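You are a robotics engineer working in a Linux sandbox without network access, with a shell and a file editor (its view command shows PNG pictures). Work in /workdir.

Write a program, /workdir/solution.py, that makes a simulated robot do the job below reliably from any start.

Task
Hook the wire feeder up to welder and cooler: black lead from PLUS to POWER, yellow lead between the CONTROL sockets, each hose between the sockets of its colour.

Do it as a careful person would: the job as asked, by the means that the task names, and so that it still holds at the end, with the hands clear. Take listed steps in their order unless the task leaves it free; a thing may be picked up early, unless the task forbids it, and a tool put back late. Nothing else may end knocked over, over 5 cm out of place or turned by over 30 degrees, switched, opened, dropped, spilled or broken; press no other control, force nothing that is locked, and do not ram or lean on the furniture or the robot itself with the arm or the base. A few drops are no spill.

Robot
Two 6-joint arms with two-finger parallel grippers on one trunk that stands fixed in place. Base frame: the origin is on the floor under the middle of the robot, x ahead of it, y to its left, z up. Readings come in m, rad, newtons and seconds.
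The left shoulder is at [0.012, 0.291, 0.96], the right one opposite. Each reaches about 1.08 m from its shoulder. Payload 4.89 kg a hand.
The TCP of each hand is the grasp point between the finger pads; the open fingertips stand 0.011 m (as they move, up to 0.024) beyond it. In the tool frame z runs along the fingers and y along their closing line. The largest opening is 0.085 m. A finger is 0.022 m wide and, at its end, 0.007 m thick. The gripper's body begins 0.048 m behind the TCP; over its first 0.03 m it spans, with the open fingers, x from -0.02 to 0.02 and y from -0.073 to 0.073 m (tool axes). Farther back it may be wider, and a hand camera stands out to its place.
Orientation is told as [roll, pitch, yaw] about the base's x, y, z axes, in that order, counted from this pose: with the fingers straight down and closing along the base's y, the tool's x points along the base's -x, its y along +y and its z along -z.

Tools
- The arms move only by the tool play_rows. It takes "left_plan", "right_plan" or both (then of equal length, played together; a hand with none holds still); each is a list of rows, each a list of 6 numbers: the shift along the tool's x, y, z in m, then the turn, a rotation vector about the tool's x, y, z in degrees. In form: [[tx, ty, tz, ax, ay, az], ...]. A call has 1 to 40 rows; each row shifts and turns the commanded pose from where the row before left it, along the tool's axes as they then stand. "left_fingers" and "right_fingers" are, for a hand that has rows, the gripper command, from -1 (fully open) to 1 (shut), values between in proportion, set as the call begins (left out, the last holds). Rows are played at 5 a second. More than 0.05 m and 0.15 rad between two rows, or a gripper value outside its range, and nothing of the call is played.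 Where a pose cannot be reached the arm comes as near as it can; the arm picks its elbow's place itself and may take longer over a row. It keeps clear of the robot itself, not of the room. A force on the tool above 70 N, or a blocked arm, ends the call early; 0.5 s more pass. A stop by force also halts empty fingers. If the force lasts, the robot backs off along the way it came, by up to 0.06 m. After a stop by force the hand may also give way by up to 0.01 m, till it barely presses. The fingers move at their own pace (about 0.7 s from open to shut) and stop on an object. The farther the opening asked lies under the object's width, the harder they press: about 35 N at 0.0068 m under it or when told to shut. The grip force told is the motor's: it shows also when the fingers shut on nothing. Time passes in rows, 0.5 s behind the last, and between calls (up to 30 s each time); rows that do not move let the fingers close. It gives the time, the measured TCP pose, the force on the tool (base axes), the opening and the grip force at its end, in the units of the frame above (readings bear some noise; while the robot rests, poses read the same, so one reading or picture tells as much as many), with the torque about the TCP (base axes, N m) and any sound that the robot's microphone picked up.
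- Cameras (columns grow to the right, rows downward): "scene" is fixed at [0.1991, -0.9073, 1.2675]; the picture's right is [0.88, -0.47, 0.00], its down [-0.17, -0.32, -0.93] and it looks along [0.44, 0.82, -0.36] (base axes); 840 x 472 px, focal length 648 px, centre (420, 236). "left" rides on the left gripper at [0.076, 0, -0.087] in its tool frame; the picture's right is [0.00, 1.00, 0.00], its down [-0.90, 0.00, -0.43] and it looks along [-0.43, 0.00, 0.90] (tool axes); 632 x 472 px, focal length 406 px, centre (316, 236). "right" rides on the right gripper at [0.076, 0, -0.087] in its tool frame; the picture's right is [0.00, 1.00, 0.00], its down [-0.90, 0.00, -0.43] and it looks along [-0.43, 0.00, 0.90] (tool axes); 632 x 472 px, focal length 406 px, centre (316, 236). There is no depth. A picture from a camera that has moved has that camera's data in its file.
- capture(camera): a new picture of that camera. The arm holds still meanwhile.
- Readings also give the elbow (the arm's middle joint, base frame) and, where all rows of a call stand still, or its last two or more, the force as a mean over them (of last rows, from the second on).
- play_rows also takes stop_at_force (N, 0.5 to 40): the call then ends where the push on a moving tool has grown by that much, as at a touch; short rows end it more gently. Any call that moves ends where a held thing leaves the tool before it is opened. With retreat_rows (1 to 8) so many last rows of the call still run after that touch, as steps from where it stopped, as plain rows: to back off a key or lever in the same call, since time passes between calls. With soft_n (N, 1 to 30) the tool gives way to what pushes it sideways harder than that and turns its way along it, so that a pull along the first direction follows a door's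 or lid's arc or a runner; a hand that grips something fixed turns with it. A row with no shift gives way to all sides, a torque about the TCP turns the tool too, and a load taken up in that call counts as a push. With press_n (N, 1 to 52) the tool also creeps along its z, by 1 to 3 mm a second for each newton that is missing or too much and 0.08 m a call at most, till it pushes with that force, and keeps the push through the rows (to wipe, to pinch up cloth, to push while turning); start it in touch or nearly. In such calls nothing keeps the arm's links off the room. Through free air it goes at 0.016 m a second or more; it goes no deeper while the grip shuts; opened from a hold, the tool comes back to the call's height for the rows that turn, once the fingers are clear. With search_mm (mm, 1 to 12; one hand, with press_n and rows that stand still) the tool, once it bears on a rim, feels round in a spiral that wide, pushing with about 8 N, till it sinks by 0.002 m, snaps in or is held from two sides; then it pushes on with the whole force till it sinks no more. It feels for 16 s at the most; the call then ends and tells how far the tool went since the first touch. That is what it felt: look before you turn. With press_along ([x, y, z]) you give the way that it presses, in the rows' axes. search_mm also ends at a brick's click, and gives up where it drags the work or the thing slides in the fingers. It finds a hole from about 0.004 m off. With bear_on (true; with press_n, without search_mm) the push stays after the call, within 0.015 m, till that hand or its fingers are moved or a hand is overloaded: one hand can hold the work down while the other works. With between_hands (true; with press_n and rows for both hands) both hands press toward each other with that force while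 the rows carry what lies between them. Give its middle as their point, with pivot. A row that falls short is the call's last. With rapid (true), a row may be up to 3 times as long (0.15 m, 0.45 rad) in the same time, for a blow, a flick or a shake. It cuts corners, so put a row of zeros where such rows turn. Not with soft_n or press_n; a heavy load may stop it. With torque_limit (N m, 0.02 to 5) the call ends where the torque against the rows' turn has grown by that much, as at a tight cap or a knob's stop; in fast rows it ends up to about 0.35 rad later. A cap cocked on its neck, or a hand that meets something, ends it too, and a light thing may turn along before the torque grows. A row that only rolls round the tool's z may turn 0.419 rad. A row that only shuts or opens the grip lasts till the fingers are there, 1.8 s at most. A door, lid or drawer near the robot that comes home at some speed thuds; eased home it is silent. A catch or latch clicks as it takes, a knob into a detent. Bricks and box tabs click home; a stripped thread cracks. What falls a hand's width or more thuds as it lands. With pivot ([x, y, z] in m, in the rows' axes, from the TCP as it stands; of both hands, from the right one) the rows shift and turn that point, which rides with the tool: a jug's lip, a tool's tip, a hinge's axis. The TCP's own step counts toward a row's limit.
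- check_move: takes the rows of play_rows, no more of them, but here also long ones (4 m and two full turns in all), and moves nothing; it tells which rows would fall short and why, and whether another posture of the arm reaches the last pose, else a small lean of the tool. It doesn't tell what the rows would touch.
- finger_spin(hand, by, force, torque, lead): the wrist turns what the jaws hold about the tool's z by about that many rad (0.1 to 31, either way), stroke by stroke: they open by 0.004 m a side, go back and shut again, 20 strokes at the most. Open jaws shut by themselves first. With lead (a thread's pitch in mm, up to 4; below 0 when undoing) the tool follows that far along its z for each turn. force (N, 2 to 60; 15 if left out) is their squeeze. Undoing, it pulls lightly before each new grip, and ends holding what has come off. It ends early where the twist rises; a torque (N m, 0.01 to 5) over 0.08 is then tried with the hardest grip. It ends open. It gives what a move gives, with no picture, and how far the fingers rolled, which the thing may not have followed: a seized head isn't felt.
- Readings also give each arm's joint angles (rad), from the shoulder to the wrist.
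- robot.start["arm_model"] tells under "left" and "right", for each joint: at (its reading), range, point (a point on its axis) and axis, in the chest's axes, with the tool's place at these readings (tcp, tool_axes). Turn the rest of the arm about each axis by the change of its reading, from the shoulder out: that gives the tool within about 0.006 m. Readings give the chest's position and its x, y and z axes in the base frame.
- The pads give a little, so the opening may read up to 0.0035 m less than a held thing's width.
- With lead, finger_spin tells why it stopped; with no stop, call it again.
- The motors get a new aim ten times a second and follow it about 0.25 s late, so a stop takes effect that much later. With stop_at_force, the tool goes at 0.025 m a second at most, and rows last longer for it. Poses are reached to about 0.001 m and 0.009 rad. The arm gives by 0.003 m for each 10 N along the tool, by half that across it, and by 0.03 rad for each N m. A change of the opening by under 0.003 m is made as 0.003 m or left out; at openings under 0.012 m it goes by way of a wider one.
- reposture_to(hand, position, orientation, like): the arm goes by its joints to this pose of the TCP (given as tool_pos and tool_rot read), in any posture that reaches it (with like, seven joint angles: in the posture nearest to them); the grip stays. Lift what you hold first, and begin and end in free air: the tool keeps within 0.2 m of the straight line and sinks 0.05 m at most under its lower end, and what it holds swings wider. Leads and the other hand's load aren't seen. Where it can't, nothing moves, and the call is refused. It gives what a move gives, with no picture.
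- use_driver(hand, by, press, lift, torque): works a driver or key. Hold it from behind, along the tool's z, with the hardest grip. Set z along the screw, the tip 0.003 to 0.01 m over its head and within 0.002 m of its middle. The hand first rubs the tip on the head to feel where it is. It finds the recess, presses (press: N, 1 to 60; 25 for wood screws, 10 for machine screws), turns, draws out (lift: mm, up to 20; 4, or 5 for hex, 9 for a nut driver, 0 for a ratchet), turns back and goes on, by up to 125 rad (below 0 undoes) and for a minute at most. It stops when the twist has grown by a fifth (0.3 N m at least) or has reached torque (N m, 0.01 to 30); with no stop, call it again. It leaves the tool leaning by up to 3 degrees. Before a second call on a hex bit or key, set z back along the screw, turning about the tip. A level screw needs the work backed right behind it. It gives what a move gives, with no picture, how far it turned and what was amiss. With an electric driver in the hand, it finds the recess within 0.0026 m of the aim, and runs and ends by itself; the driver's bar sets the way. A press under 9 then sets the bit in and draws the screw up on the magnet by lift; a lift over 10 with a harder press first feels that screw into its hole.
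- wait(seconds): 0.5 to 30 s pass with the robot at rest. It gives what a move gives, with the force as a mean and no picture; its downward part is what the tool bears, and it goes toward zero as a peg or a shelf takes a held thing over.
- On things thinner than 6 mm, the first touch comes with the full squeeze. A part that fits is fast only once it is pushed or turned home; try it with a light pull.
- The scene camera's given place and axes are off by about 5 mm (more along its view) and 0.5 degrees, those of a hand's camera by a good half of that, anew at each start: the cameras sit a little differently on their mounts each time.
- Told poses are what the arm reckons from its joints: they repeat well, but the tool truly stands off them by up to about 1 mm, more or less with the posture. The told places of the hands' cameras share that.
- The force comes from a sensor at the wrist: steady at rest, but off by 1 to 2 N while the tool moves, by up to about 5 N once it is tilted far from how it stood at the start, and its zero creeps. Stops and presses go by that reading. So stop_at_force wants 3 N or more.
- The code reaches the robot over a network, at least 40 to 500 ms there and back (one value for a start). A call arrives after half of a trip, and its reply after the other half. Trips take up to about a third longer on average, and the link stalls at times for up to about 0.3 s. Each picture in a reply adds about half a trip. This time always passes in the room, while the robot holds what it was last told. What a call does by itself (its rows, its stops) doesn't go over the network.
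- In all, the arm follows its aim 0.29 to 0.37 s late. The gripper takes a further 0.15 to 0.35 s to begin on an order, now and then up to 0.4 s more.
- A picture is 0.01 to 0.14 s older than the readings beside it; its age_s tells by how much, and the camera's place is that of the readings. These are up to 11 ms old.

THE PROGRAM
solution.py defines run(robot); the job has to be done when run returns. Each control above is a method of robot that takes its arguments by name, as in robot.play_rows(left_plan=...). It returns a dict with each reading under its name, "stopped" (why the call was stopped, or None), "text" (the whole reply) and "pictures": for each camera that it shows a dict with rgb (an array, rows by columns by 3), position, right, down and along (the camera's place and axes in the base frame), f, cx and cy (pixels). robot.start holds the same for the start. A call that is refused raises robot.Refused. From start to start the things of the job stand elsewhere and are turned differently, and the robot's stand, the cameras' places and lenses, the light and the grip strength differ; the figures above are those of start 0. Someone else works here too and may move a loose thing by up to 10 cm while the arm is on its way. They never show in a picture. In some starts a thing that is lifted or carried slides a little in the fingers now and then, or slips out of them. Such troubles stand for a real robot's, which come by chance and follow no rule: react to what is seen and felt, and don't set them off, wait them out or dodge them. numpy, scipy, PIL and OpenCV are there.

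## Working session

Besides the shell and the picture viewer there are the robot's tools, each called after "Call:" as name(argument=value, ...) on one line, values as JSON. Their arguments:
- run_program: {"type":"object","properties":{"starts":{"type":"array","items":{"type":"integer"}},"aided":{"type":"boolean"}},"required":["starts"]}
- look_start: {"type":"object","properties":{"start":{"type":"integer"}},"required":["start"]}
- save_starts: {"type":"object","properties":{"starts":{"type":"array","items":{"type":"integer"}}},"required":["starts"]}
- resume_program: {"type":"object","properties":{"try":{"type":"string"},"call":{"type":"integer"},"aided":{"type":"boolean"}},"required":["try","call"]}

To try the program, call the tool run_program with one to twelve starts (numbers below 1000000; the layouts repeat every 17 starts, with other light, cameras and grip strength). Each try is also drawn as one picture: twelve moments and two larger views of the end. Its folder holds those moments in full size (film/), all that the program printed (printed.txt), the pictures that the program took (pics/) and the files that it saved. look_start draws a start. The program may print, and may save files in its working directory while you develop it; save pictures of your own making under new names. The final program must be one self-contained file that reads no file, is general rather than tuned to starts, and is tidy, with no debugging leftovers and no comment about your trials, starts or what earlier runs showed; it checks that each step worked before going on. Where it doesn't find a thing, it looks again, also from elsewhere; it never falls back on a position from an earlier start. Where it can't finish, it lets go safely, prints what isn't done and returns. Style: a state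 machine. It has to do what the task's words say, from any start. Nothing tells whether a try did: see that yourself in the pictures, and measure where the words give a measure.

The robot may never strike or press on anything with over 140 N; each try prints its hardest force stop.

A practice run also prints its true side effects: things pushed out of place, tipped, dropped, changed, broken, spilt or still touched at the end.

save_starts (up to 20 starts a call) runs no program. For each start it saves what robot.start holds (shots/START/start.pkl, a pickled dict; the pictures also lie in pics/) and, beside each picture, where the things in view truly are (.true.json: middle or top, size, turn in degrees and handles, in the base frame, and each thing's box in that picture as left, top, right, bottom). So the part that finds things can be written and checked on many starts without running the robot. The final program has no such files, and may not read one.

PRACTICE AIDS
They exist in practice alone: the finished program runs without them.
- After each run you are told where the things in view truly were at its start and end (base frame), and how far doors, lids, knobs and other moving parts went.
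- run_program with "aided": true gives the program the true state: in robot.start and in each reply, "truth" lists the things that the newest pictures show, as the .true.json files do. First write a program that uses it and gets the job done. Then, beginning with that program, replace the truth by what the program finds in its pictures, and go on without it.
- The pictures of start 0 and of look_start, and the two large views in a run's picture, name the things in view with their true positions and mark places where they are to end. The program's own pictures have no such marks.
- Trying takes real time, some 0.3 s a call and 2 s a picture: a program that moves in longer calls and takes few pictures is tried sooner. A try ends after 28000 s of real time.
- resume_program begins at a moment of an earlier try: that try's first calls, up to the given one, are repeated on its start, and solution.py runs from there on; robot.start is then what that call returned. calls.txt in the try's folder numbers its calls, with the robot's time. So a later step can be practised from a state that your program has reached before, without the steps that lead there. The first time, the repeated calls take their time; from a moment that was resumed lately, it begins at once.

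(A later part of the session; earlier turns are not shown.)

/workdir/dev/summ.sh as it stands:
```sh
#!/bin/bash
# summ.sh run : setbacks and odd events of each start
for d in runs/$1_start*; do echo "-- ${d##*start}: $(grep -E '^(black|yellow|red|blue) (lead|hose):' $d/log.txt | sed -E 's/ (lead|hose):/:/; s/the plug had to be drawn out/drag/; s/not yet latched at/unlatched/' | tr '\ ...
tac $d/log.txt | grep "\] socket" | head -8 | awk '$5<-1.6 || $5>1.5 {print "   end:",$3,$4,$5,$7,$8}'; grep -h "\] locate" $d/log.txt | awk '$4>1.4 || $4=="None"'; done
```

Call:
run_program(starts=[113,115,117,120,122,126,127,128,129,131,143,144])

```text
start 113: the program ran to its end; ended at 862 s after 437 calls; force stops 0; side effects: none; picture: runs/030_start113/film.png
truly, at the start (base frame, m): black lead middle [0.431, -0.062, 0.746]; black plug middle [0.478, 0.057, 0.75], turned -49.0 degrees; black plug middle [0.556, -0.034, 0.75], turned -49.0 degrees; yellow lead middle [0.626, -0.179, 0.746]; yellow plug middle [0.623, -0.052, 0.75], turned -25.0 degrees; yellow plug middle [0.731, -0.109, 0.749], turned -29.0 degrees; blue hose middle [0.609, -0.18, 0.747]; blue plug middle [0.688, -0.077, 0.748], turned -64.0 degrees; blue plug middle [0.735, -0.189, 0.749], turned -66.0 degrees; red hose middle [0.877, -0.43, 0.745]; red plug middle [0.924, -0.312, 0.748], turned -50.0 degrees; red plug middle [1.002, -0.403, 0.748], turned -50.0 degrees; welder middle [0.712, 0.164, 0.891], turned -48.0 degrees
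truly, at the end (base frame, m): black lead middle [0.579, -0.072, 0.773]; black plug middle [0.598, 0.06, 0.785], turned -46.0 degrees; black plug middle [0.716, -0.049, 0.786], turned -48.0 degrees; yellow lead middle [0.626, -0.113, 0.763]; yellow plug middle [0.642, 0.015, 0.787], turned -48.0 degrees; yellow plug middle [0.757, -0.088, 0.786], turned -47.0 degrees; blue hose middle [0.782, -0.251, 0.772]; blue plug middle [0.799, -0.126, 0.785], turned -46.0 degrees; blue plug middle [0.923, -0.221, 0.786], turned -55.0 degrees; red hose middle [0.823, -0.299, 0.768]; red plug middle [0.837, -0.168, 0.786], turned -45.0 degrees; red plug middle [0.969, -0.286, 0.785], turned -55.0 degrees; welder middle [0.712, 0.164, 0.891], turned -48.0 degrees; wire feeder middle [0.885, -0.004, 0.808], turned -46.0 degrees
RESULT [] bla:CARRY rounds 1 clock 862

start 115: the program ran to its end; ended at 904 s after 458 calls; force stops 0; side effects: none; picture: runs/030_start115/film.png
truly, at the start (base frame, m): black lead middle [0.456, -0.057, 0.746]; black plug middle [0.466, 0.07, 0.75], turned -33.0 degrees; black plug middle [0.567, 0.005, 0.75], turned -33.0 degrees; yellow lead middle [0.56, -0.16, 0.744]; yellow plug middle [0.621, -0.05, 0.749], turned -57.0 degrees; yellow plug middle [0.686, -0.151, 0.749], turned -57.0 degrees; blue hose middle [0.705, -0.316, 0.745]; blue plug middle [0.735, -0.191, 0.748], turned -41.0 degrees; blue plug middle [0.824, -0.272, 0.748], turned -41.0 degrees; red hose middle [0.743, -0.352, 0.747]; red plug middle [0.794, -0.234, 0.748], turned -50.0 degrees; red plug middle [0.863, -0.325, 0.748], turned -47.0 degrees; welder middle [0.704, 0.197, 0.891], turned -30.0 degrees
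truly, at the end (base frame, m): black lead middle [0.599, -0.078, 0.773]; black plug middle [0.626, 0.065, 0.786], turned -31.0 degrees; black plug middle [0.718, -0.056, 0.786], turned -43.0 degrees; yellow lead middle [0.648, -0.107, 0.764]; yellow plug middle [0.682, 0.033, 0.785], turned -31.0 degrees; yellow plug middle [0.761, -0.092, 0.786], turned -43.0 degrees; blue hose middle [0.779, -0.265, 0.77]; blue plug middle [0.805, -0.127, 0.786], turned -42.0 degrees; blue plug middle [0.909, -0.249, 0.786], turned -44.0 degrees; red hose middle [0.83, -0.311, 0.774]; red plug middle [0.846, -0.166, 0.786], turned -41.0 degrees; red plug middle [0.967, -0.304, 0.786], turned -45.0 degrees; welder middle [0.704, 0.197, 0.891], turned -30.0 degrees; wire feeder middle [0.884, 0.0, 0.808], turned -42.0 degrees
RESULT [] red:INSERT rounds 1 clock 904

start 117: the program ran to its end; ended at 3202 s after 1446 calls; force stops 0; side effects: none; picture: runs/030_start117/film.png
truly, at the start (base frame, m): black lead middle [0.447, 0.076, 0.746]; black plug middle [0.533, 0.17, 0.75], turned -71.0 degrees; black plug middle [0.573, 0.057, 0.75], turned -71.0 degrees; yellow lead middle [0.613, -0.072, 0.744]; yellow plug middle [0.674, 0.038, 0.749], turned -57.0 degrees; yellow plug middle [0.739, -0.063, 0.749], turned -57.0 degrees; blue hose middle [0.715, -0.213, 0.745]; blue plug middle [0.806, -0.124, 0.748], turned -73.0 degrees; blue plug middle [0.84, -0.239, 0.748], turned -73.0 degrees; red hose middle [0.852, -0.358, 0.745]; red plug middle [0.932, -0.258, 0.748], turned -67.0 degrees; red plug middle [0.979, -0.369, 0.748], turned -67.0 degrees
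truly, at the end (base frame, m): black lead middle [0.616, -0.015, 0.774]; black plug middle [0.665, 0.116, 0.785], turned -47.0 degrees; black plug middle [0.741, -0.018, 0.785], turned -47.0 degrees; yellow lead middle [0.63, -0.054, 0.757]; yellow plug middle [0.71, 0.072, 0.785], turned -48.0 degrees; yellow plug middle [0.747, -0.101, 0.749], turned -70.0 degrees; blue hose middle [0.837, -0.211, 0.779]; blue plug middle [0.823, -0.095, 0.786], turned -47.0 degrees; blue plug middle [0.973, -0.175, 0.786], turned -49.0 degrees; red hose middle [0.872, -0.263, 0.763]; red plug middle [0.862, -0.136, 0.785], turned -45.0 degrees; red plug middle [1.024, -0.235, 0.785], turned -50.0 degrees; welder middle [0.774, 0.224, 0.891], turned -45.0 degrees; wire feeder middle [0.911, 0.027, 0.808], turned -47.0 degrees
RESULT ['feeder CONTROL'] yel:DRAG yel:AIM yel:CARRY yel:AIM yel:AIM yel:AIM yel:AIM yel:AIM yel:AIM blu:INSERT blu:AIM blu:GRIP yel:FOLLOW yel:GRIP yel:FIND yel:FIND yel:HAUL yel:AIM yel:AIM yel:AIM yel:AIM yel:AIM yel:CARRY yel:AIM yel:AIM yel:AIM yel:AIM yel:CARRY yel:AIM yel:AIM rounds 3 clock 3202

start 120: the program ran to its end; ended at 796 s after 403 calls; force stops 0; side effects: none; picture: runs/030_start120/film.png
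truly, at the start (base frame, m): black lead middle [0.458, -0.143, 0.745]; black plug middle [0.484, -0.018, 0.75], turned -40.0 degrees; black plug middle [0.576, -0.095, 0.75], turned -40.0 degrees; yellow lead middle [0.64, -0.204, 0.744]; yellow plug middle [0.669, -0.082, 0.749], turned -42.0 degrees; yellow plug middle [0.759, -0.162, 0.749], turned -43.0 degrees; blue hose middle [0.691, -0.26, 0.747]; blue plug middle [0.689, -0.131, 0.748], turned -27.0 degrees; blue plug middle [0.797, -0.19, 0.748], turned -28.0 degrees; red hose middle [0.654, -0.288, 0.749]; red plug middle [0.78, -0.277, 0.75], turned -111.0 degrees; red plug middle [0.746, -0.359, 0.748], turned -97.0 degrees; welder middle [0.698, 0.226, 0.891], turned -40.0 degrees
truly, at the end (base frame, m): black lead middle [0.563, -0.029, 0.768]; black plug middle [0.599, 0.109, 0.785], turned -40.0 degrees; black plug middle [0.688, -0.017, 0.785], turned -48.0 degrees; yellow lead middle [0.607, -0.066, 0.772]; yellow plug middle [0.649, 0.069, 0.785], turned -40.0 degrees; yellow plug middle [0.727, -0.057, 0.785], turned -47.0 degrees; blue hose middle [0.752, -0.228, 0.771]; blue plug middle [0.769, -0.095, 0.786], turned -46.0 degrees; blue plug middle [0.889, -0.209, 0.786], turned -45.0 degrees; red hose middle [0.799, -0.276, 0.773]; red plug middle [0.808, -0.136, 0.786], turned -45.0 degrees; red plug middle [0.944, -0.266, 0.786], turned -47.0 degrees; welder middle [0.698, 0.226, 0.891], turned -40.0 degrees; wire feeder middle [0.857, 0.027, 0.808], turned -47.0 degrees
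RESULT []  rounds 1 clock 796

start 122: the program ran to its end; ended at 902 s after 456 calls; force stops 0; side effects: none; picture: runs/030_start122/film.png
truly, at the start (base frame, m): black lead middle [0.451, -0.116, 0.746]; black plug middle [0.489, 0.006, 0.75], turned -45.0 degrees; black plug middle [0.573, -0.08, 0.75], turned -45.0 degrees; yellow lead middle [0.608, -0.251, 0.744]; yellow plug middle [0.617, -0.126, 0.749], turned -32.0 degrees; yellow plug middle [0.718, -0.19, 0.749], turned -32.0 degrees; blue hose middle [0.732, -0.388, 0.745]; blue plug middle [0.744, -0.261, 0.748], turned -33.0 degrees; blue plug middle [0.845, -0.327, 0.748], turned -33.0 degrees; red hose middle [0.791, -0.537, 0.744]; red plug middle [0.813, -0.411, 0.748], turned -38.0 degrees; red plug middle [0.908, -0.484, 0.748], turned -37.0 degrees; welder middle [0.717, 0.097, 0.891], turned -45.0 degrees; wire feeder middle [0.876, -0.078, 0.808], turned -47.0 degrees
truly, at the end (base frame, m): black lead middle [0.578, -0.144, 0.771]; black plug middle [0.608, -0.013, 0.785], turned -45.0 degrees; black plug middle [0.707, -0.122, 0.785], turned -47.0 degrees; yellow lead middle [0.622, -0.182, 0.765]; yellow plug middle [0.655, -0.055, 0.785], turned -45.0 degrees; yellow plug middle [0.747, -0.161, 0.786], turned -47.0 degrees; blue hose middle [0.784, -0.33, 0.771]; blue plug middle [0.789, -0.199, 0.786], turned -46.0 degrees; blue plug middle [0.927, -0.304, 0.786], turned -47.0 degrees; red hose middle [0.83, -0.378, 0.773]; red plug middle [0.828, -0.24, 0.786], turned -45.0 degrees; red plug middle [0.981, -0.363, 0.786], turned -49.0 degrees; welder middle [0.717, 0.097, 0.891], turned -45.0 degrees; wire feeder middle [0.876, -0.078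, 0.808], turned -47.0 degrees
RESULT [] yel:INSERT blu:INSERT rounds 1 clock 902

start 126: the program ran to its end; ended at 855 s after 454 calls; force stops 0; side effects: none; picture: runs/030_start126/film.png
truly, at the start (base frame, m): black lead middle [0.488, -0.034, 0.746]; black plug middle [0.467, 0.092, 0.75], turned -19.0 degrees; black plug middle [0.581, 0.053, 0.75], turned -19.0 degrees; yellow lead middle [0.616, -0.258, 0.744]; yellow plug middle [0.648, -0.136, 0.749], turned -43.0 degrees; yellow plug middle [0.735, -0.218, 0.749], turned -43.0 degrees; blue hose middle [0.666, -0.255, 0.747]; blue plug middle [0.708, -0.133, 0.748], turned -46.0 degrees; blue plug middle [0.789, -0.222, 0.748], turned -47.0 degrees; red hose middle [0.66, -0.379, 0.75]; red plug middle [0.677, -0.253, 0.75], turned -38.0 degrees; red plug middle [0.778, -0.326, 0.748], turned -37.0 degrees; welder middle [0.69, 0.206, 0.891], turned -45.0 degrees
truly, at the end (base frame, m): black lead middle [0.556, -0.039, 0.77]; black plug middle [0.583, 0.096, 0.785], turned -44.0 degrees; black plug middle [0.687, -0.024, 0.785], turned -47.0 degrees; yellow lead middle [0.6, -0.079, 0.771]; yellow plug middle [0.63, 0.053, 0.785], turned -44.0 degrees; yellow plug middle [0.728, -0.064, 0.785], turned -45.0 degrees; blue hose middle [0.752, -0.229, 0.774]; blue plug middle [0.77, -0.1, 0.786], turned -46.0 degrees; blue plug middle [0.889, -0.202, 0.786], turned -50.0 degrees; red hose middle [0.799, -0.277, 0.77]; red plug middle [0.81, -0.14, 0.786], turned -44.0 degrees; red plug middle [0.941, -0.263, 0.786], turned -50.0 degrees; welder middle [0.69, 0.206, 0.891], turned -45.0 degrees; wire feeder middle [0.856, 0.023, 0.808], turned -46.0 degrees
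RESULT [] blu:DRAG rounds 1 clock 855

start 127: the program ran to its end; ended at 940 s after 467 calls; force stops 0; side effects: none; picture: runs/030_start127/film.png
truly, at the start (base frame, m): black lead middle [0.354, -0.119, 0.745]; black plug middle [0.399, 0.0, 0.75], turned -49.0 degrees; black plug middle [0.478, -0.09, 0.75], turned -49.0 degrees; yellow lead middle [0.573, -0.205, 0.744]; yellow plug middle [0.562, -0.08, 0.749], turned -23.0 degrees; yellow plug middle [0.672, -0.127, 0.749], turned -23.0 degrees; blue hose middle [0.756, -0.344, 0.747]; blue plug middle [0.763, -0.209, 0.748], turned -32.0 degrees; blue plug middle [0.889, -0.306, 0.748], turned -47.0 degrees; red hose middle [0.747, -0.348, 0.747]; red plug middle [0.867, -0.287, 0.748], turned -89.0 degrees; red plug middle [0.851, -0.417, 0.748], turned -92.0 degrees; welder middle [0.655, 0.186, 0.891], turned -43.0 degrees; wire feeder middle [0.819, -0.004, 0.808], turned -45.0 degrees
truly, at the end (base frame, m): black lead middle [0.521, -0.065, 0.773]; black plug middle [0.551, 0.073, 0.786], turned -42.0 degrees; black plug middle [0.65, -0.051, 0.786], turned -47.0 degrees; yellow lead middle [0.566, -0.101, 0.764]; yellow plug middle [0.599, 0.031, 0.785], turned -43.0 degrees; yellow plug middle [0.691, -0.09, 0.785], turned -46.0 degrees; blue hose middle [0.718, -0.265, 0.77]; blue plug middle [0.734, -0.127, 0.786], turned -44.0 degrees; blue plug middle [0.857, -0.251, 0.786], turned -46.0 degrees; red hose middle [0.768, -0.312, 0.774]; red plug middle [0.773, -0.167, 0.786], turned -44.0 degrees; red plug middle [0.914, -0.308, 0.786], turned -45.0 degrees; welder middle [0.655, 0.186, 0.891], turned -43.0 degrees; wire feeder middle [0.819, -0.004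, 0.808], turned -45.0 degrees
RESULT [] yel:INSERT red:DRAG rounds 1 clock 940

start 128: the program ran to its end; ended at 922 s after 474 calls; force stops 0; side effects: none; picture: runs/030_start128/film.png
truly, at the start (base frame, m): black lead middle [0.536, -0.044, 0.747]; black plug middle [0.59, 0.071, 0.75], turned -53.0 degrees; black plug middle [0.663, -0.024, 0.75], turned -53.0 degrees; yellow lead middle [0.597, -0.114, 0.745]; yellow plug middle [0.606, 0.011, 0.749], turned -33.0 degrees; yellow plug middle [0.707, -0.053, 0.75], turned -32.0 degrees; blue hose middle [0.697, -0.168, 0.747]; blue plug middle [0.778, -0.072, 0.748], turned -69.0 degrees; blue plug middle [0.826, -0.186, 0.748], turned -71.0 degrees; red hose middle [0.796, -0.304, 0.745]; red plug middle [0.897, -0.226, 0.748], turned -80.0 degrees; red plug middle [0.917, -0.344, 0.748], turned -80.0 degrees; welder middle [0.736, 0.261, 0.891], turned -42.0 degrees; wire feeder middle [0.891, 0.071, 0.808], turned -45.0 degrees
truly, at the end (base frame, m): black lead middle [0.597, 0.01, 0.773]; black plug middle [0.633, 0.148, 0.786], turned -42.0 degrees; black plug middle [0.723, 0.022, 0.786], turned -46.0 degrees; yellow lead middle [0.643, -0.026, 0.763]; yellow plug middle [0.681, 0.107, 0.785], turned -43.0 degrees; yellow plug middle [0.764, -0.017, 0.785], turned -45.0 degrees; blue hose middle [0.787, -0.195, 0.769]; blue plug middle [0.807, -0.053, 0.786], turned -44.0 degrees; blue plug middle [0.92, -0.186, 0.785], turned -42.0 degrees; red hose middle [0.837, -0.241, 0.773]; red plug middle [0.846, -0.094, 0.786], turned -43.0 degrees; red plug middle [0.98, -0.239, 0.786], turned -43.0 degrees; welder middle [0.736, 0.261, 0.891], turned -42.0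 degrees; wire feeder middle [0.891, 0.071, 0.808], turned -45.0 degrees
RESULT [] red:INSERT red:CARRY blu:DRAG rounds 1 clock 922

start 129: the program ran to its end; ended at 1325 s after 675 calls; force stops 0; side effects: none; picture: runs/030_start129/film.png
truly, at the start (base frame, m): black lead middle [0.326, -0.005, 0.746]; black plug middle [0.417, 0.084, 0.75], turned -74.0 degrees; black plug middle [0.451, -0.032, 0.75], turned -74.0 degrees; yellow lead middle [0.535, -0.198, 0.746]; yellow plug middle [0.64, -0.119, 0.749], turned -79.0 degrees; yellow plug middle [0.65, -0.251, 0.75], turned -86.0 degrees; blue hose middle [0.641, -0.282, 0.745]; blue plug middle [0.698, -0.166, 0.748], turned -54.0 degrees; blue plug middle [0.765, -0.266, 0.748], turned -53.0 degrees; red hose middle [0.804, -0.42, 0.745]; red plug middle [0.882, -0.319, 0.748], turned -66.0 degrees; red plug middle [0.931, -0.428, 0.748], turned -66.0 degrees; welder middle [0.648, 0.185, 0.891], turned -40.0 degrees; wire feeder middle [0.821, -0.021, 0.808], turned -47.0 degrees
truly, at the end (base frame, m): black lead middle [0.521, -0.074, 0.772]; black plug middle [0.55, 0.067, 0.785], turned -40.0 degrees; black plug middle [0.65, -0.064, 0.785], turned -48.0 degrees; yellow lead middle [0.564, -0.108, 0.765]; yellow plug middle [0.599, 0.027, 0.786], turned -40.0 degrees; yellow plug middle [0.69, -0.104, 0.785], turned -48.0 degrees; blue hose middle [0.728, -0.266, 0.771]; blue plug middle [0.732, -0.142, 0.786], turned -47.0 degrees; blue plug middle [0.871, -0.232, 0.786], turned -48.0 degrees; red hose middle [0.773, -0.314, 0.772]; red plug middle [0.771, -0.183, 0.786], turned -46.0 degrees; red plug middle [0.923, -0.292, 0.786], turned -50.0 degrees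; welder middle [0.648, 0.185, 0.891], turned -40.0 degrees; wire feeder middle [0.821, -0.021, 0.808], turned -47.0 degrees
RESULT [] yel:DRAG yel:DRAG yel:DRAG yel:DESCEND yel:DRAG yel:FOLLOW yel:FOLLOW yel:DESCEND yel:DRAG red:INSERT rounds 1 clock 1325

start 131: the program ran to its end; ended at 891 s after 431 calls; force stops 0; side effects: none; picture: runs/030_start131/film.png
truly, at the start (base frame, m): black lead middle [0.477, -0.119, 0.746]; black plug middle [0.543, -0.009, 0.75], turned -59.0 degrees; black plug middle [0.605, -0.112, 0.75], turned -59.0 degrees; yellow lead middle [0.68, -0.239, 0.744]; yellow plug middle [0.736, -0.125, 0.749], turned -55.0 degrees; yellow plug middle [0.805, -0.224, 0.749], turned -55.0 degrees; blue hose middle [0.727, -0.29, 0.747]; blue plug middle [0.777, -0.173, 0.748], turned -51.0 degrees; blue plug middle [0.852, -0.266, 0.748], turned -51.0 degrees; red hose middle [0.862, -0.419, 0.745]; red plug middle [0.938, -0.316, 0.748], turned -65.0 degrees; red plug middle [0.989, -0.425, 0.748], turned -65.0 degrees; welder middle [0.721, 0.173, 0.891], turned -41.0 degrees; wire feeder middle [0.9, -0.008, 0.808], turned -49.0 degrees
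truly, at the end (base frame, m): black lead middle [0.597, -0.074, 0.769]; black plug middle [0.62, 0.056, 0.785], turned -41.0 degrees; black plug middle [0.729, -0.045, 0.785], turned -49.0 degrees; yellow lead middle [0.64, -0.112, 0.772]; yellow plug middle [0.669, 0.016, 0.785], turned -41.0 degrees; yellow plug middle [0.767, -0.086, 0.785], turned -49.0 degrees; blue hose middle [0.787, -0.261, 0.773]; blue plug middle [0.807, -0.126, 0.785], turned -49.0 degrees; blue plug middle [0.927, -0.248, 0.786], turned -49.0 degrees; red hose middle [0.834, -0.309, 0.77]; red plug middle [0.844, -0.168, 0.786], turned -47.0 degrees; red plug middle [0.981, -0.307, 0.786], turned -49.0 degrees; welder middle [0.721, 0.173, 0.891], turned -41.0 degrees; wire feeder middle [0.9, -0.008, 0.808], turned -49.0 degrees
RESULT [] blu:DRAG rounds 1 clock 891

start 143: the program ran to its end; ended at 1019 s after 529 calls; force stops 0; side effects: none; picture: runs/030_start143/film.png
truly, at the start (base frame, m): black lead middle [0.488, -0.034, 0.746]; black plug middle [0.467, 0.092, 0.75], turned -19.0 degrees; black plug middle [0.581, 0.053, 0.75], turned -19.0 degrees; yellow lead middle [0.616, -0.258, 0.744]; yellow plug middle [0.648, -0.136, 0.749], turned -43.0 degrees; yellow plug middle [0.735, -0.218, 0.749], turned -43.0 degrees; blue hose middle [0.666, -0.255, 0.747]; blue plug middle [0.708, -0.133, 0.748], turned -46.0 degrees; blue plug middle [0.789, -0.222, 0.748], turned -47.0 degrees; red hose middle [0.66, -0.379, 0.75]; red plug middle [0.677, -0.253, 0.75], turned -38.0 degrees; red plug middle [0.778, -0.326, 0.748], turned -37.0 degrees; welder middle [0.69, 0.206, 0.891], turned -45.0 degrees
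truly, at the end (base frame, m): black lead middle [0.556, -0.04, 0.769]; black plug middle [0.583, 0.095, 0.785], turned -44.0 degrees; black plug middle [0.687, -0.024, 0.785], turned -47.0 degrees; yellow lead middle [0.6, -0.078, 0.773]; yellow plug middle [0.63, 0.053, 0.786], turned -44.0 degrees; yellow plug middle [0.728, -0.063, 0.786], turned -45.0 degrees; blue hose middle [0.752, -0.228, 0.77]; blue plug middle [0.771, -0.1, 0.786], turned -45.0 degrees; blue plug middle [0.889, -0.202, 0.786], turned -50.0 degrees; red hose middle [0.797, -0.277, 0.773]; red plug middle [0.81, -0.14, 0.786], turned -44.0 degrees; red plug middle [0.941, -0.263, 0.786], turned -50.0 degrees; welder middle [0.69, 0.206, 0.891], turned -45.0 degrees; wire feeder middle [0.856, 0.023, 0.808], turned -46.0 degrees
RESULT [] blu:DRAG blu:GRIP blu:DRAG blu:INSERT rounds 1 clock 1019

start 144: the program ran to its end; ended at 893 s after 439 calls; force stops 0; side effects: none; picture: runs/030_start144/film.png
truly, at the start (base frame, m): black lead middle [0.354, -0.119, 0.745]; black plug middle [0.399, 0.0, 0.75], turned -49.0 degrees; black plug middle [0.478, -0.09, 0.75], turned -49.0 degrees; yellow lead middle [0.573, -0.205, 0.744]; yellow plug middle [0.562, -0.08, 0.749], turned -23.0 degrees; yellow plug middle [0.672, -0.127, 0.749], turned -23.0 degrees; blue hose middle [0.756, -0.344, 0.747]; blue plug middle [0.764, -0.209, 0.748], turned -32.0 degrees; blue plug middle [0.889, -0.306, 0.748], turned -47.0 degrees; red hose middle [0.747, -0.348, 0.747]; red plug middle [0.867, -0.287, 0.748], turned -89.0 degrees; red plug middle [0.851, -0.417, 0.748], turned -92.0 degrees; welder middle [0.655, 0.186, 0.891], turned -43.0 degrees; wire feeder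 middle [0.819, -0.003, 0.808], turned -45.0 degrees
truly, at the end (base frame, m): black lead middle [0.522, -0.065, 0.772]; black plug middle [0.551, 0.073, 0.785], turned -42.0 degrees; black plug middle [0.65, -0.051, 0.786], turned -47.0 degrees; yellow lead middle [0.567, -0.102, 0.767]; yellow plug middle [0.599, 0.031, 0.786], turned -43.0 degrees; yellow plug middle [0.692, -0.09, 0.786], turned -45.0 degrees; blue hose middle [0.719, -0.265, 0.771]; blue plug middle [0.734, -0.127, 0.786], turned -44.0 degrees; blue plug middle [0.857, -0.251, 0.786], turned -46.0 degrees; red hose middle [0.768, -0.312, 0.775]; red plug middle [0.773, -0.167, 0.786], turned -44.0 degrees; red plug middle [0.914, -0.308, 0.786], turned -45.0 degrees; welder middle [0.655, 0.186, 0.891], turned -43.0 degrees; wire feeder middle [0.819, -0.003, 0.808], turned -45.0 degrees
RESULT [] red:DRAG rounds 1 clock 893
```

```bash
cd /workdir && dev/summ.sh 030 | cut -c1-260; grep -n "yellow" runs/030_start117/log.txt | head -3; awk '/yellow/{f=1} f' runs/030_start117/log.txt | grep -v push | cut -c1-170 | head -120
```

```text
-- 113: black: the plug slipped from the fingers;
   [90] stop: stopped in row 7 (right hand): the held thing left the tool; the comma heard: None 
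-- 115: red: unlatched feeder OUT;
-- 117: yellow: drag;yellow: the plug sits askew in the fingers;yellow: the plug slipped from the fingers;yellow: the plug sits askew in the fingers;yellow: the plug sits askew in the fingers;yellow: the plug sits askew in the fingers;yellow: the plug sits ask
   [270] stop: stopped in row 15 (right hand): the held thing left the tool; the comm heard: None 
   [874] hooked [1.2, 6.7, -0.4] 107.9
   [876] hooked [1.1, 4.5, -0.5] 97.2
   [878] hooked [1.5, 3.3, -2.3] 92.7
   [1170] stop: stopped in row 15 (right hand): the held thing left the tool; the comm heard: None 
   [1332] stop: stopped in row 5 (right hand): the held thing left the tool; the comma heard: None 
   [42] locate 4 None
   [44] locate 4 None
   [46] locate 4 None
   [93] locate 4 None
   [95] locate 4 None
   [97] locate 4 None
   [140] locate 4 None
   [142] locate 4 None
   [144] locate 4 None
   [182] locate 4 None
   [184] locate 4 None
   [186] locate 4 None
   [215] locate 4 None
   [217] locate 4 None
   [219] locate 4 None
   [248] locate 4 None
   [250] locate 4 None
   [252] locate 4 None
   [277] locate 4 None
   [279] locate 4 None
   [281] locate 4 None
   [310] locate 4 None
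   [312] locate 4 None
   [314] locate 4 None
   [343] locate 4 None
   [345] locate 4 None
   [347] locate 4 None
   [376] locate 4 None
   [378] locate 4 None
   [380] locate 4 None
   [409] locate 4 None
   [411] locate 4 None
   [413] locate 4 None
   [442] locate 4 None
   [444] locate 4 None
   [446] locate 4 None
   [478] locate 4 None
   [480] locate 4 None
   [482] locate 4 None
   [523] locate 4 None
   [525] locate 4 None
   [527] locate 4 None
   [570] locate 4 None
   [572] locate 4 None
   [574] locate 4 None
   [616] locate 4 None
   [618] locate 4 None
   [620] locate 4 None
   [648] locate 4 None
   [650] locate 4 None
   [652] locate 4 None
   [690] locate 4 None
   [692] locate 4 None
   [694] locate 4 None
   [725] locate 4 None
   [727] locate 4 None
   [729] locate 4 None
   [771] locate 4 None
   [773] locate 4 None
   [775] locate 4 None
   [816] locate 4 None
   [818] locate 4 None
   [820] locate 4 None
   [841] locate 4 None
   [843] locate 4 None
   [845] locate 4 None
   [883] locate 4 None
   [885] locate 4 None
   [887] locate 4 None
   [904] locate 4 None
   [906] locate 4 None
   [908] locate 4 None
   [944] locate 4 None
   [946] locate 4 None
   [948] locate 4 None
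   [977] locate 4 None
   [979] locate 4 None
   [981] locate 4 None
   [1010] locate 4 None
   [1012] locate 4 None
   [1014] locate 4 None
   [1043] locate 4 None
   [1045] locate 4 None
   [1047] locate 4 None
   [1075] locate 4 None
   [1077] locate 4 None
   [1079] locate 4 None
   [1120] locate 4 None
   [1122] locate 4 None
   [1124] locate 4 None
   [1149] locate 4 None
   [1151] locate 4 None
   [1153] locate 4 None
   [1177] locate 4 None
   [1179] locate 4 None
   [1181] locate 4 None
   [1211] locate 4 None
   [1213] locate 4 None
   [1215] locate 4 None
   [1245] locate 4 None
   [1247] locate 4 None
   [1249] locate 4 None
   [1279] locate 4 None
   [1281] locate 4 None
   [1283] locate 4 None
   [1309] locate 4 None
   [1311] locate 4 None
   [1313] locate 4 None
   [1339] locate 4 None
   [1341] locate 4 None
   [1343] locate 4 None
   [1372] locate 4 None
   [1374] locate 4 None
   [1376] locate 4 None
   [1404] locate 4 None
   [1406] locate 4 None
   [1408] locate 4 None
-- 120: 
-- 122: yellow: unlatched welder CONTROL;blue: unlatched feeder IN;
-- 126: blue: drag;
   end: feeder CONTROL -1.7 sc 0.98
-- 127: yellow: unlatched welder CONTROL;red: drag;
-- 128: red: unlatched feeder OUT;red: the plug slipped from the fingers;blue: drag;
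   [285] stop: stopped in row 16 (right hand): the held thing left the tool; the comm heard: None 
-- 129: yellow: drag;yellow: drag;yellow: drag;yellow: a finger landed on something;yellow: drag;yellow: no place to take the cable;yellow: no place to take the cable;yellow: a finger landed on something;yellow: drag;red: unlatched feeder OUT;
   end: cooler RETURN -1.7 sc 1.00
-- 131: blue: drag;
-- 143: blue: drag;blue: the fingers did not close on the plug alone;blue: drag;blue: unlatched feeder IN;
-- 144: red: drag;
71:   [146] search yellow sc 1.00 at [-69, 3, 8] w.CONTROL h -12 p 0 ; yellow sc 1.00 at [-72, 18, 23] f.CONTROL h -11 p 0 
72:   [146] pair_up welder CONTROL; yellow sc 1.00 at [-69, 3, 8] w.CONTROL h -12 p 0 
73:   [150] likeness 1.0 yellow sc 0.99 at [-70, 3, 8] w.CONTROL h -12 p 0 
   [146] search yellow sc 1.00 at [-69, 3, 8] w.CONTROL h -12 p 0 ; yellow sc 1.00 at [-72, 18, 23] f.CONTROL h -11 p 0 
   [146] pair_up welder CONTROL; yellow sc 1.00 at [-69, 3, 8] w.CONTROL h -12 p 0 
   [150] likeness 1.0 yellow sc 0.99 at [-70, 3, 8] w.CONTROL h -12 p 0 
   [150] plug_grip grip open 31 lean 18 clutter 0.01
[150] t=305 find -> DESCEND
   [157] touch True 0.6
[158] t=320 descend -> GRIP
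   [159] opening 18.9
[159] t=322 take -> CARRY
   [159] away 7.1 -166.0
[162] t=330 carry -> AIM
   [163] hold sc 0.29 d [-0.3, -0.4, -0.5] dp -0.2  sc 0.32 d [0.7, -0.3, -1.7] dp 3.4 
   [163] roll [44.7, 18.0, -8.0] 1.5 [42.6, 16.9, 11.4]
[165] t=336 aim -> INSERT
   [174] stop: None heard: snap 
[177] t=364 insert -> CHOOSE
   [180] locate 3 0.3
   [182] locate 4 None
   [184] locate 4 None
   [186] locate 4 None
[186] t=380 locate -> FIND
   [188] search yellow sc 1.00 at [-62, 4, 23] f.CONTROL h -16 p -0 
   [188] pair_up feeder CONTROL; yellow sc 1.00 at [-62, 4, 23] f.CONTROL h -16 p -0 
   [192] likeness 1.0 yellow sc 0.96 at [-63, 5, 23] f.CONTROL h -16 p 0 
   [192] plug_grip grip open 31 lean 18 clutter 1.00
[192] t=394 find -> FOLLOW
   [196] cable grip open 18 lean 6 clutter 0.00 43.9
   [203] touch True 0.4
[204] t=417 follow -> DRAG
   [205] opening 4.8
   [205] drag 1000.0 [-63.3, 4.0] [-40.0, -120.0, 0.0] 500.2
   [211] shed 69.9
yellow lead: the plug had to be drawn out
[212] t=442 drag -> CHOOSE
   [215] locate 4 None
   [217] locate 4 None
   [219] locate 4 None
   [221] locate 3 0.3
[221] t=460 locate -> FIND
   [223] search yellow sc 1.00 at [-113, -109, 23] f.CONTROL h -49 p 0 
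   [223] pair_up feeder CONTROL; yellow sc 1.00 at [-113, -109, 23] f.CONTROL h -49 p 0 
   [227] likeness 1.0 yellow sc 0.95 at [-114, -109, 23] f.CONTROL h -49 p -0 
   [227] plug_grip grip open 31 lean 18 clutter 0.00
[227] t=473 find -> DESCEND
   [234] touch True 0.3
[235] t=488 descend -> GRIP
   [236] opening 18.9
[236] t=490 take -> CARRY
   [236] away 0.0 -174.3
[238] t=498 carry -> AIM
   [239] hold sc 0.53 d [-0.0, -0.4, -0.3] dp -0.5  sc 0.55 d [2.8, -0.2, -2.2] dp 0.5 
   [239] roll [43.4, 18.2, 0.0] 1.1 [39.3, 16.3, -2.7]
yellow lead: the plug sits askew in the fingers
[239] t=498 aim -> PUT_BACK
   [244] shed 70.5
[245] t=520 put_back -> CHOOSE
   [248] locate 4 None
   [250] locate 4 None
   [252] locate 4 None
   [254] locate 3 0.1
[254] t=538 locate -> FIND
   [256] search yellow sc 1.00 at [-113, -110, 23] f.CONTROL h -49 p -0 
   [256] pair_up feeder CONTROL; yellow sc 1.00 at [-113, -110, 23] f.CONTROL h -49 p -0 
   [260] likeness 1.0 yellow sc 0.99 at [-114, -108, 24] f.CONTROL h -50 p -2 
   [260] plug_grip grip open 31 lean 16 clutter 0.00
[260] t=549 find -> DESCEND
   [267] touch True 0.2
[268] t=564 descend -> GRIP
   [269] opening 18.9
[269] t=566 take -> CARRY
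   [269] away 0.0 -173.7
   [270] stop: stopped in row 15 (right hand): the held thing left the tool; the comm heard: None 
yellow lead: the plug slipped from the fingers
[270] t=570 carry -> PUT_BACK
   [273] shed 69.9
[274] t=582 put_back -> CHOOSE
   [277] locate 4 None
   [279] locate 4 None
   [281] locate 4 None
   [283] locate 3 0.3
[283] t=601 locate -> FIND
   [285] search yellow sc 1.00 at [-109, -85, 23] f.CONTROL h -40 p -0 
   [285] pair_up feeder CONTROL; yellow sc 1.00 at [-109, -85, 23] f.CONTROL h -40 p -0 
   [289] likeness 1.0 yellow sc 0.76 at [-110, -85, 23] f.CONTROL h -40 p -0 
   [289] plug_grip grip open 25 lean 18 clutter 0.00
[289] t=613 find -> DESCEND
   [296] touch True 0.4
[297] t=628 descend -> GRIP
   [298] opening 18.9
[298] t=630 take -> CARRY
   [298] away 4.8 -85.6
[300] t=638 carry -> AIM
   [301] hold sc 0.47 d [-0.1, 0.7, -0.5] dp -0.8  sc 0.56 d [2.6, 0.8, -2.3] dp -0.2 
   [301] roll [43.4, 18.3, 0.0] 1.8 [39.6, 16.6, -2.4]
yellow lead: the plug sits askew in the fingers
[301] t=638 aim -> PUT_BACK
   [306] shed 70.5
[307] t=658 put_back -> CHOOSE
   [310] locate 4 None
   [312] locate 4 None
   [314] locate 4 None
   [316] locate 3 0.2
[316] t=675 locate -> FIND
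   [318] search yellow sc 1.00 at [-109, -84, 23] f.CONTROL h -41 p -0 
   [318] pair_up feeder CONTROL; yellow sc 1.00 at [-109, -84, 23] f.CONTROL h -41 p -0 
   [322] likeness 1.0 yellow sc 0.68 at [-110, -83, 23] f.CONTROL h -40 p -0 
   [322] plug_grip grip open 25 lean 18 clutter 0.00
[322] t=686 find -> DESCEND
   [329] touch True 0.3
[330] t=701 descend -> GRIP
   [331] opening 18.9
[331] t=703 take -> CARRY
   [331] away 3.0 -123.5
[333] t=711 carry -> AIM
   [334] hold sc 0.50 d [0.2, -0.4, 0.0] dp -0.6  sc 0.54 d [3.4, -0.2, -1.7] dp -1.8 
   [334] roll [43.4, 18.1, 0.0] 1.4 [39.4, 16.4, -2.6]
yellow lead: the plug sits askew in the fingers
[334] t=711 aim -> PUT_BACK
   [339] shed 70.8
[340] t=731 put_back -> CHOOSE
```

```bash
cd /workdir && head -5 runs/030_start117/log.txt | cut -c1-400; cat src/b_rings.py src/b2_machines.py
```

```text
[37] t=64 survey -> CHOOSE
   mount [-0.1, 1.1, 0.4] [-0.2  -0.4   0.05] bench 740.0 [('feeder', 43.4, [1.2, -13.2, 1.1, 1.0]), ('welder', 44.7, [1.5, 1.4, 1.4]), ('cooler', 40.2, [1.0, 1.1])]
   [40] locate 3 0.4
   [42] locate 4 None
   [44] locate 4 None
# ---------------------------------------------------------------- seeing sockets

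RING = 0.0166                 # radius of a socket's thin white ring
COLLET = 0.0088               # outer radius of the metal round its hole
SOCKET_HEIGHT = 0.045         # of the holes above the bench
CIRCLE = np.stack([np.cos(np.arange(60) * 6 * DEG), np.sin(np.arange(60) * 6 * DEG)], -1)


@dataclass(eq=False)
class Ring:
    colour: str
    centre: np.ndarray
    heading: float            # the way a plug goes in


def whiteness(view):
    return cv2.GaussianBlur(view.rgb.min(2), (0, 0), 0.6)


def ring_colour(view, pixels, white_pixels):
    """Names the colour at `pixels`, measured against the socket's own metal."""
    red, green, blue = (np.median(sample(view.rgb[..., c], pixels))
                        / (np.median(sample(view.rgb[..., c], white_pixels)) + 1) for c in range(3))
    if blue > 1.45 * red and blue > 0.45:
        return "blue"
    if red > 1.5 * blue and red > 0.55:
        return "yellow" if green > 0.62 * red else "red"
    return "black" if max(red, green, blue) < 0.7 else None


def on_panel(centre, heading, flat):
    """Points of a panel from their places (to the right, up) about `centre`."""
    return centre - flat[..., :1] * leftward(heading) + flat[..., 1:] * UP


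def trace_ring(view, white, centre, heading, reach):
    """The pixels of the white ring's crest, sought along spokes round `centre`."""
    pixel = view.depth(centre) / view.f
    radii = RING + np.arange(-reach, reach + 1e-6, 0.0001)
    spokes = on_panel(centre, heading, CIRCLE[:, None] * radii[:, None])
    pixels = view.project(spokes)
    values = sample(white, pixels)
    width = max(0.0006, 0.8 * pixel) / 0.0001
    crest = -gaussian_filter1d(values, width, axis=1, order=2, mode="nearest") * width ** 2
    best = crest.argmax(1)
    rows = np.arange(len(CIRCLE))
    strength = crest[rows, best]
    good = ((strength > 2.0) & (strength > 0.05 * values[rows, best]) & (best > 1) & (best < len(radii) - 2)
            & view.shows(pixels[rows, best], 2))
    return pixels[rows, best][good]


def fit_ring(view, crest, centre, heading, turn=False):
    """Centre, heading and the count of crest pixels that lie on the fitted ring."""
    def misses(p):
        return np.linalg.norm(view.on_plane(crest, p[:3], ahead(heading + p[3])) - p[:3], axis=1) - RING

    def residuals(p):
        return np.r_[misses(p) / tolerance, p[3] / (0.5 if turn else 1e-3)]

    tolerance = max(0.0002, 0.3 * view.depth(centre) / view.f)
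    p = least_squares(residuals, np.r_[centre, 0.0], loss="cauchy", x_scale=[1e-3] * 3 + [0.05]).x
    return p[:3], heading + p[3], int((abs(misses(p)) < 2 * tolerance).sum())


def measure_ring(view, white, centre, heading, turn=False, needed=32):
    """Fits a socket's ring near a predicted place; None where no ring shows there."""
    if view.depth(centre) < 0.05 or not view.shows(view.project(centre)):
        return None
    for reach in (0.004, 0.002):
        crest = trace_ring(view, white, centre, heading, reach)
        if len(crest) < needed:
            return None
        centre, heading, count = fit_ring(view, crest, centre, heading, turn)
    if count < needed:
        return None
    band, metal = (view.project(on_panel(centre, heading, CIRCLE * r)) for r in (0.0125, 0.0074))
    colour = ring_colour(view, band, metal)
    if colour is None or np.percentile(sample(white, metal), 70) < 1.3 * np.median(sample(white, band)):
        return None
    return Ring(colour, centre, heading)


def round_blobs(view):
    """Outlines in the picture that are close to ellipses."""
    for image in (whiteness(view), cv2.GaussianBlur(view.rgb.max(2), (0, 0), 0.6)):
        for limit in (45, 65, 90, 120, 155):
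            outlines, _ = cv2.findContours((image > limit).astype(np.uint8), cv2.RETR_LIST, cv2.CHAIN_APPROX_NONE)
            for outline in outlines:
                if not 20 <= len(outline) <= 400:
                    continue
                middle, (short, long), _ = cv2.fitEllipse(outline)
                if short > 0.35 * long and long > 8:
                    area = cv2.contourArea(outline) / (np.pi / 4 * short * long)
                    girth = cv2.arcLength(outline, True) / (np.pi * np.hypot(short, long) / 2 ** 0.5)
                    if 0.95 < area < 1.03 and girth < 1.13:
                        yield np.array(middle), outline[:, 0].astype(float)


def find_rings(view):
    """All sockets that a picture shows, each placed by its ring's size."""
    white, rings, tried = whiteness(view), [], []
    for middle, outline in round_blobs(view):
        ray = view.rays(middle)
        headings = bearing(ray) + np.arange(-60, 61, 10) * DEG
        radii = np.array([np.linalg.norm(view.on_plane(outline, view.place + ray, ahead(h)) - view.place - ray, axis=1)
                          for h in headings])
        spread = radii.std(1) / radii.mean(1)
        for side in (np.arange(0, 7), np.arange(6, 13)):
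            k = side[spread[side].argmin()]
            for true_radius in (RING + 0.0005, COLLET):
                centre = view.place + ray * true_radius / radii[k].mean()
                known = [r for r in rings if np.linalg.norm(view.project(r.centre) - middle) < 4]
                again = [1 for c, h in tried if np.linalg.norm(c - centre) < 0.008 and abs(h - headings[k]) < 0.2]
                if spread[k] > 0.09 or known or again or not 0.1 < view.depth(centre) < 1.0:
                    continue
                tried.append((centre, headings[k]))
                ring = measure_ring(view, white, centre, headings[k], turn=True, needed=42)
                if ring and np.linalg.norm(view.project(ring.centre) - middle) < 3:
                    rings.append(ring)
    return rings


def label_likeness(view, centre, heading, word):
    """How well the lettering over a socket matches `word`, 1 at best."""
    def cropped(ink):
        rows, columns = np.nonzero(ink > 0.5 * (ink.max() + np.median(ink)))
        patch = ink[rows.min():rows.max() + 1, columns.min():columns.max() + 1]
        return cv2.GaussianBlur(cv2.resize(patch, (96, 24), interpolation=cv2.INTER_AREA), (0, 0), 1.5).ravel()

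    field = np.stack(np.meshgrid(np.arange(-0.031, 0.031, 0.00025), np.arange(0.042, 0.020, -0.00025)), -1)
    seen = sample(whiteness(view), view.project(on_panel(centre, heading, field)))
    written = cv2.putText(np.zeros((120, 500), np.uint8), word, (20, 90), cv2.FONT_HERSHEY_SIMPLEX, 3, 255, 12)
    return np.corrcoef(cropped(seen), cropped(written.astype(np.float32)))[0, 1] if np.ptp(seen) > 10 else 0.0


# ---------------------------------------------------------------- the machines

@dataclass(frozen=True)
class Model:
    colours: tuple
    pitch: float              # between neighbouring sockets
    width: float
    height: float             # with the handle
    knobs: bool = False


MODELS = {"feeder": Model(("black", "blue", "red", "yellow"), 0.056, 0.23, 0.14),
          "welder": Model(("black", "black", "yellow"), 0.064, 0.20, 0.305, knobs=True),
          "cooler": Model(("blue", "red"), 0.080, 0.175, 0.285)}
PLINTH, STEP, DEPTH = 0.097, 0.03, 0.27    # the socket panel's height, how far it stands out, a machine's depth


@dataclass(eq=False)
class Machine:
    model: Model
    rings: list               # from left to right

    @property
    def heading(self):
        return bearing(self.rings[-1].centre - self.rings[0].centre) + np.pi / 2

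    @property
    def centre(self):
        return np.mean([ring.centre for ring in self.rings], 0)

    @property
    def boxes(self):
        frame = Pose(self.centre - SOCKET_HEIGHT * UP, level(self.heading))
        half = self.model.width / 2
        boxes = [Box(frame, (0, -half, 0), (DEPTH, half, PLINTH)),
                 Box(frame, (STEP, -half, 0), (DEPTH, half, self.model.height))]
        return boxes + [Box(frame, (0.008, -0.07, 0.15), (STEP, 0.07, 0.195))] * self.model.knobs

    def moved(self, change):
        """Shifted forward and left, and turned about the middle of its sockets."""
        frame = Pose(self.centre, level(self.heading))
        move = frame @ Pose(np.r_[change[:2], 0], level(change[2])) @ frame.inverse
        rings = [Ring(ring.colour, move.points(ring.centre), ring.heading + change[2]) for ring in self.rings]
        return Machine(self.model, rings)

    def gap_to(self, other):
        return max(length(ring.centre - twin.centre) for ring, twin in zip(self.rings, other.rings))


def group_rings(rings):
    """Tells the machines by the colours and the spacing of their sockets."""
    machines, rings = {}, list(rings)
    for name, model in MODELS.items():
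        best = 0.009
        for group in combinations(rings, len(model.colours)):
            if tuple(sorted(ring.colour for ring in group)) != model.colours:
                continue
            left = leftward(bearing(sum(ahead(ring.heading) for ring in group)))
            machine = Machine(model, sorted(group, key=lambda ring: -ring.centre @ left))
            places = np.array([ring.centre for ring in machine.rings])
            misfit = length(np.diff(places, axis=0) + model.pitch * left).mean() / np.sqrt(len(group))
            if misfit < best:
                best, machines[name] = misfit, machine
        if name in machines:
            rings = [ring for ring in rings if not any(ring is taken for taken in machines[name].rings)]
    return machines


def fit_machine(views, machine):
    """The machine moved a little, to where the white rings of its sockets show, with or without plugs
    in them; None unless every ring matches."""
    def misses(change):
        moved = machine.moved(change)
        return [np.concatenate([length(view.on_plane(crest, ring.centre, ahead(moved.heading)) - ring.centre) - RING
                                for view, crest in zip(views, traces)]) for ring, traces in zip(moved.rings, crests)]

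    def residuals(change):
        return np.concatenate(misses(change) + [0.01 * change]) / 0.0003

    whites = [whiteness(view) for view in views]
    for reach in (0.004, 0.002):
        crests = [[trace_ring(view, white, ring.centre, machine.heading, reach) for view, white in zip(views, whites)]
                  for ring in machine.rings]
        change = least_squares(residuals, np.zeros(3), loss="cauchy", x_scale=[1e-3, 1e-3, 0.01]).x
        matched = min((abs(miss) < 0.0007).sum() for miss in misses(change)) / len(views) / len(CIRCLE)
        machine = machine.moved(change)
    return machine if matched > 0.4 else None


def seek_machine(views, machine):
    """Where a machine that may have been shifted stands now; None where it doesn't show."""
    near = fit_machine(views, machine)
    if near:
        return near
    view, white = views[-1], whiteness(views[-1])
    no_line = cv2.morphologyEx(white, cv2.MORPH_TOPHAT, np.ones((5, 5))) < 0.15 * white + 4
    gaps = np.minimum(cv2.distanceTransform(no_line.astype(np.uint8), cv2.DIST_L2, 3), 5)
    steps, turns = np.arange(-0.11, 0.11, 0.0025), np.arange(-24, 25, 2) * DEG
    shifts, costs = grid(steps, steps, [0]) @ level(machine.heading).T, []
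    for turned in (machine.moved([0, 0, turn]) for turn in turns):
        points = np.concatenate([on_panel(ring.centre, turned.heading, CIRCLE[::4] * RING) for ring in turned.rings])
        costs.append(sample(gaps, view.project(points + shifts[:, None])).mean(1))
    changes = grid(steps, steps, turns)[np.argsort(np.transpose(costs).ravel())[:20]]
    fits = (fit_machine(views, machine.moved(change)) for change in changes)
    return min(filter(None, fits), key=machine.gap_to, default=None)


class Survey:
    """Places the sockets, and with them the camera on its mount, from all sightings together."""

    def __init__(self):
        self.mount = Pose(np.zeros(3), np.eye(3))
        self.rings, self.sightings = [], []

    def add(self, picture):
        view = View(picture, self.mount)
        for seen in find_rings(view):
            gaps = [length(seen.centre - ring.centre) if ring.colour == seen.colour else 1 for ring in self.rings]
            if min(gaps, default=1) > 0.025:
                gaps.append(0)
                self.rings.append(seen)
            self.sightings.append((view.told, int(np.argmin(gaps)), view.camera.local(seen.centre), view.f))
        if self.sightings:
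            self.adjust()
        return view

    def adjust(self):
        told, index, seen, f = zip(*self.sightings)
        places, axes = np.array([pose.place for pose in told]), np.array([pose.axes for pose in told])
        index, seen, f = np.array(index), np.array(seen), np.array(f)
        depth = seen[:, 2:]
        across, along = np.hypot(0.0003, 0.4 * depth / f[:, None]), 0.0005 + 0.03 * depth ** 2

        def residuals(p):
            local = (np.einsum("ni,nij->nj", p[7:].reshape(-1, 3)[index] - places, axes) - p[:3]) @ spin(p[3:6])
            return np.r_[((local[:, :2] * depth / local[:, 2:] - seen[:, :2]) / across).ravel(),
                         ((local[:, 2:] - depth * (1 + p[6])) / along).ravel(),
                         p[:3] / 0.003, p[3:6] / 0.006, p[6] / 0.005]

        start = np.r_[self.mount.place, turn_between(np.eye(3), self.mount.axes), 0,
                      np.ravel([ring.centre for ring in self.rings])]
        p = least_squares(residuals, start, loss="soft_l1", x_scale="jac").x
        self.mount = Pose(p[:3], spin(p[3:6]))
        for ring, centre in zip(self.rings, p[7:].reshape(-1, 3)):
            ring.centre = centre

    def close_sightings(self, ring):
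        return sum(self.rings[index] is ring and seen[2] < 0.35 for _, index, seen, _ in self.sightings)
```

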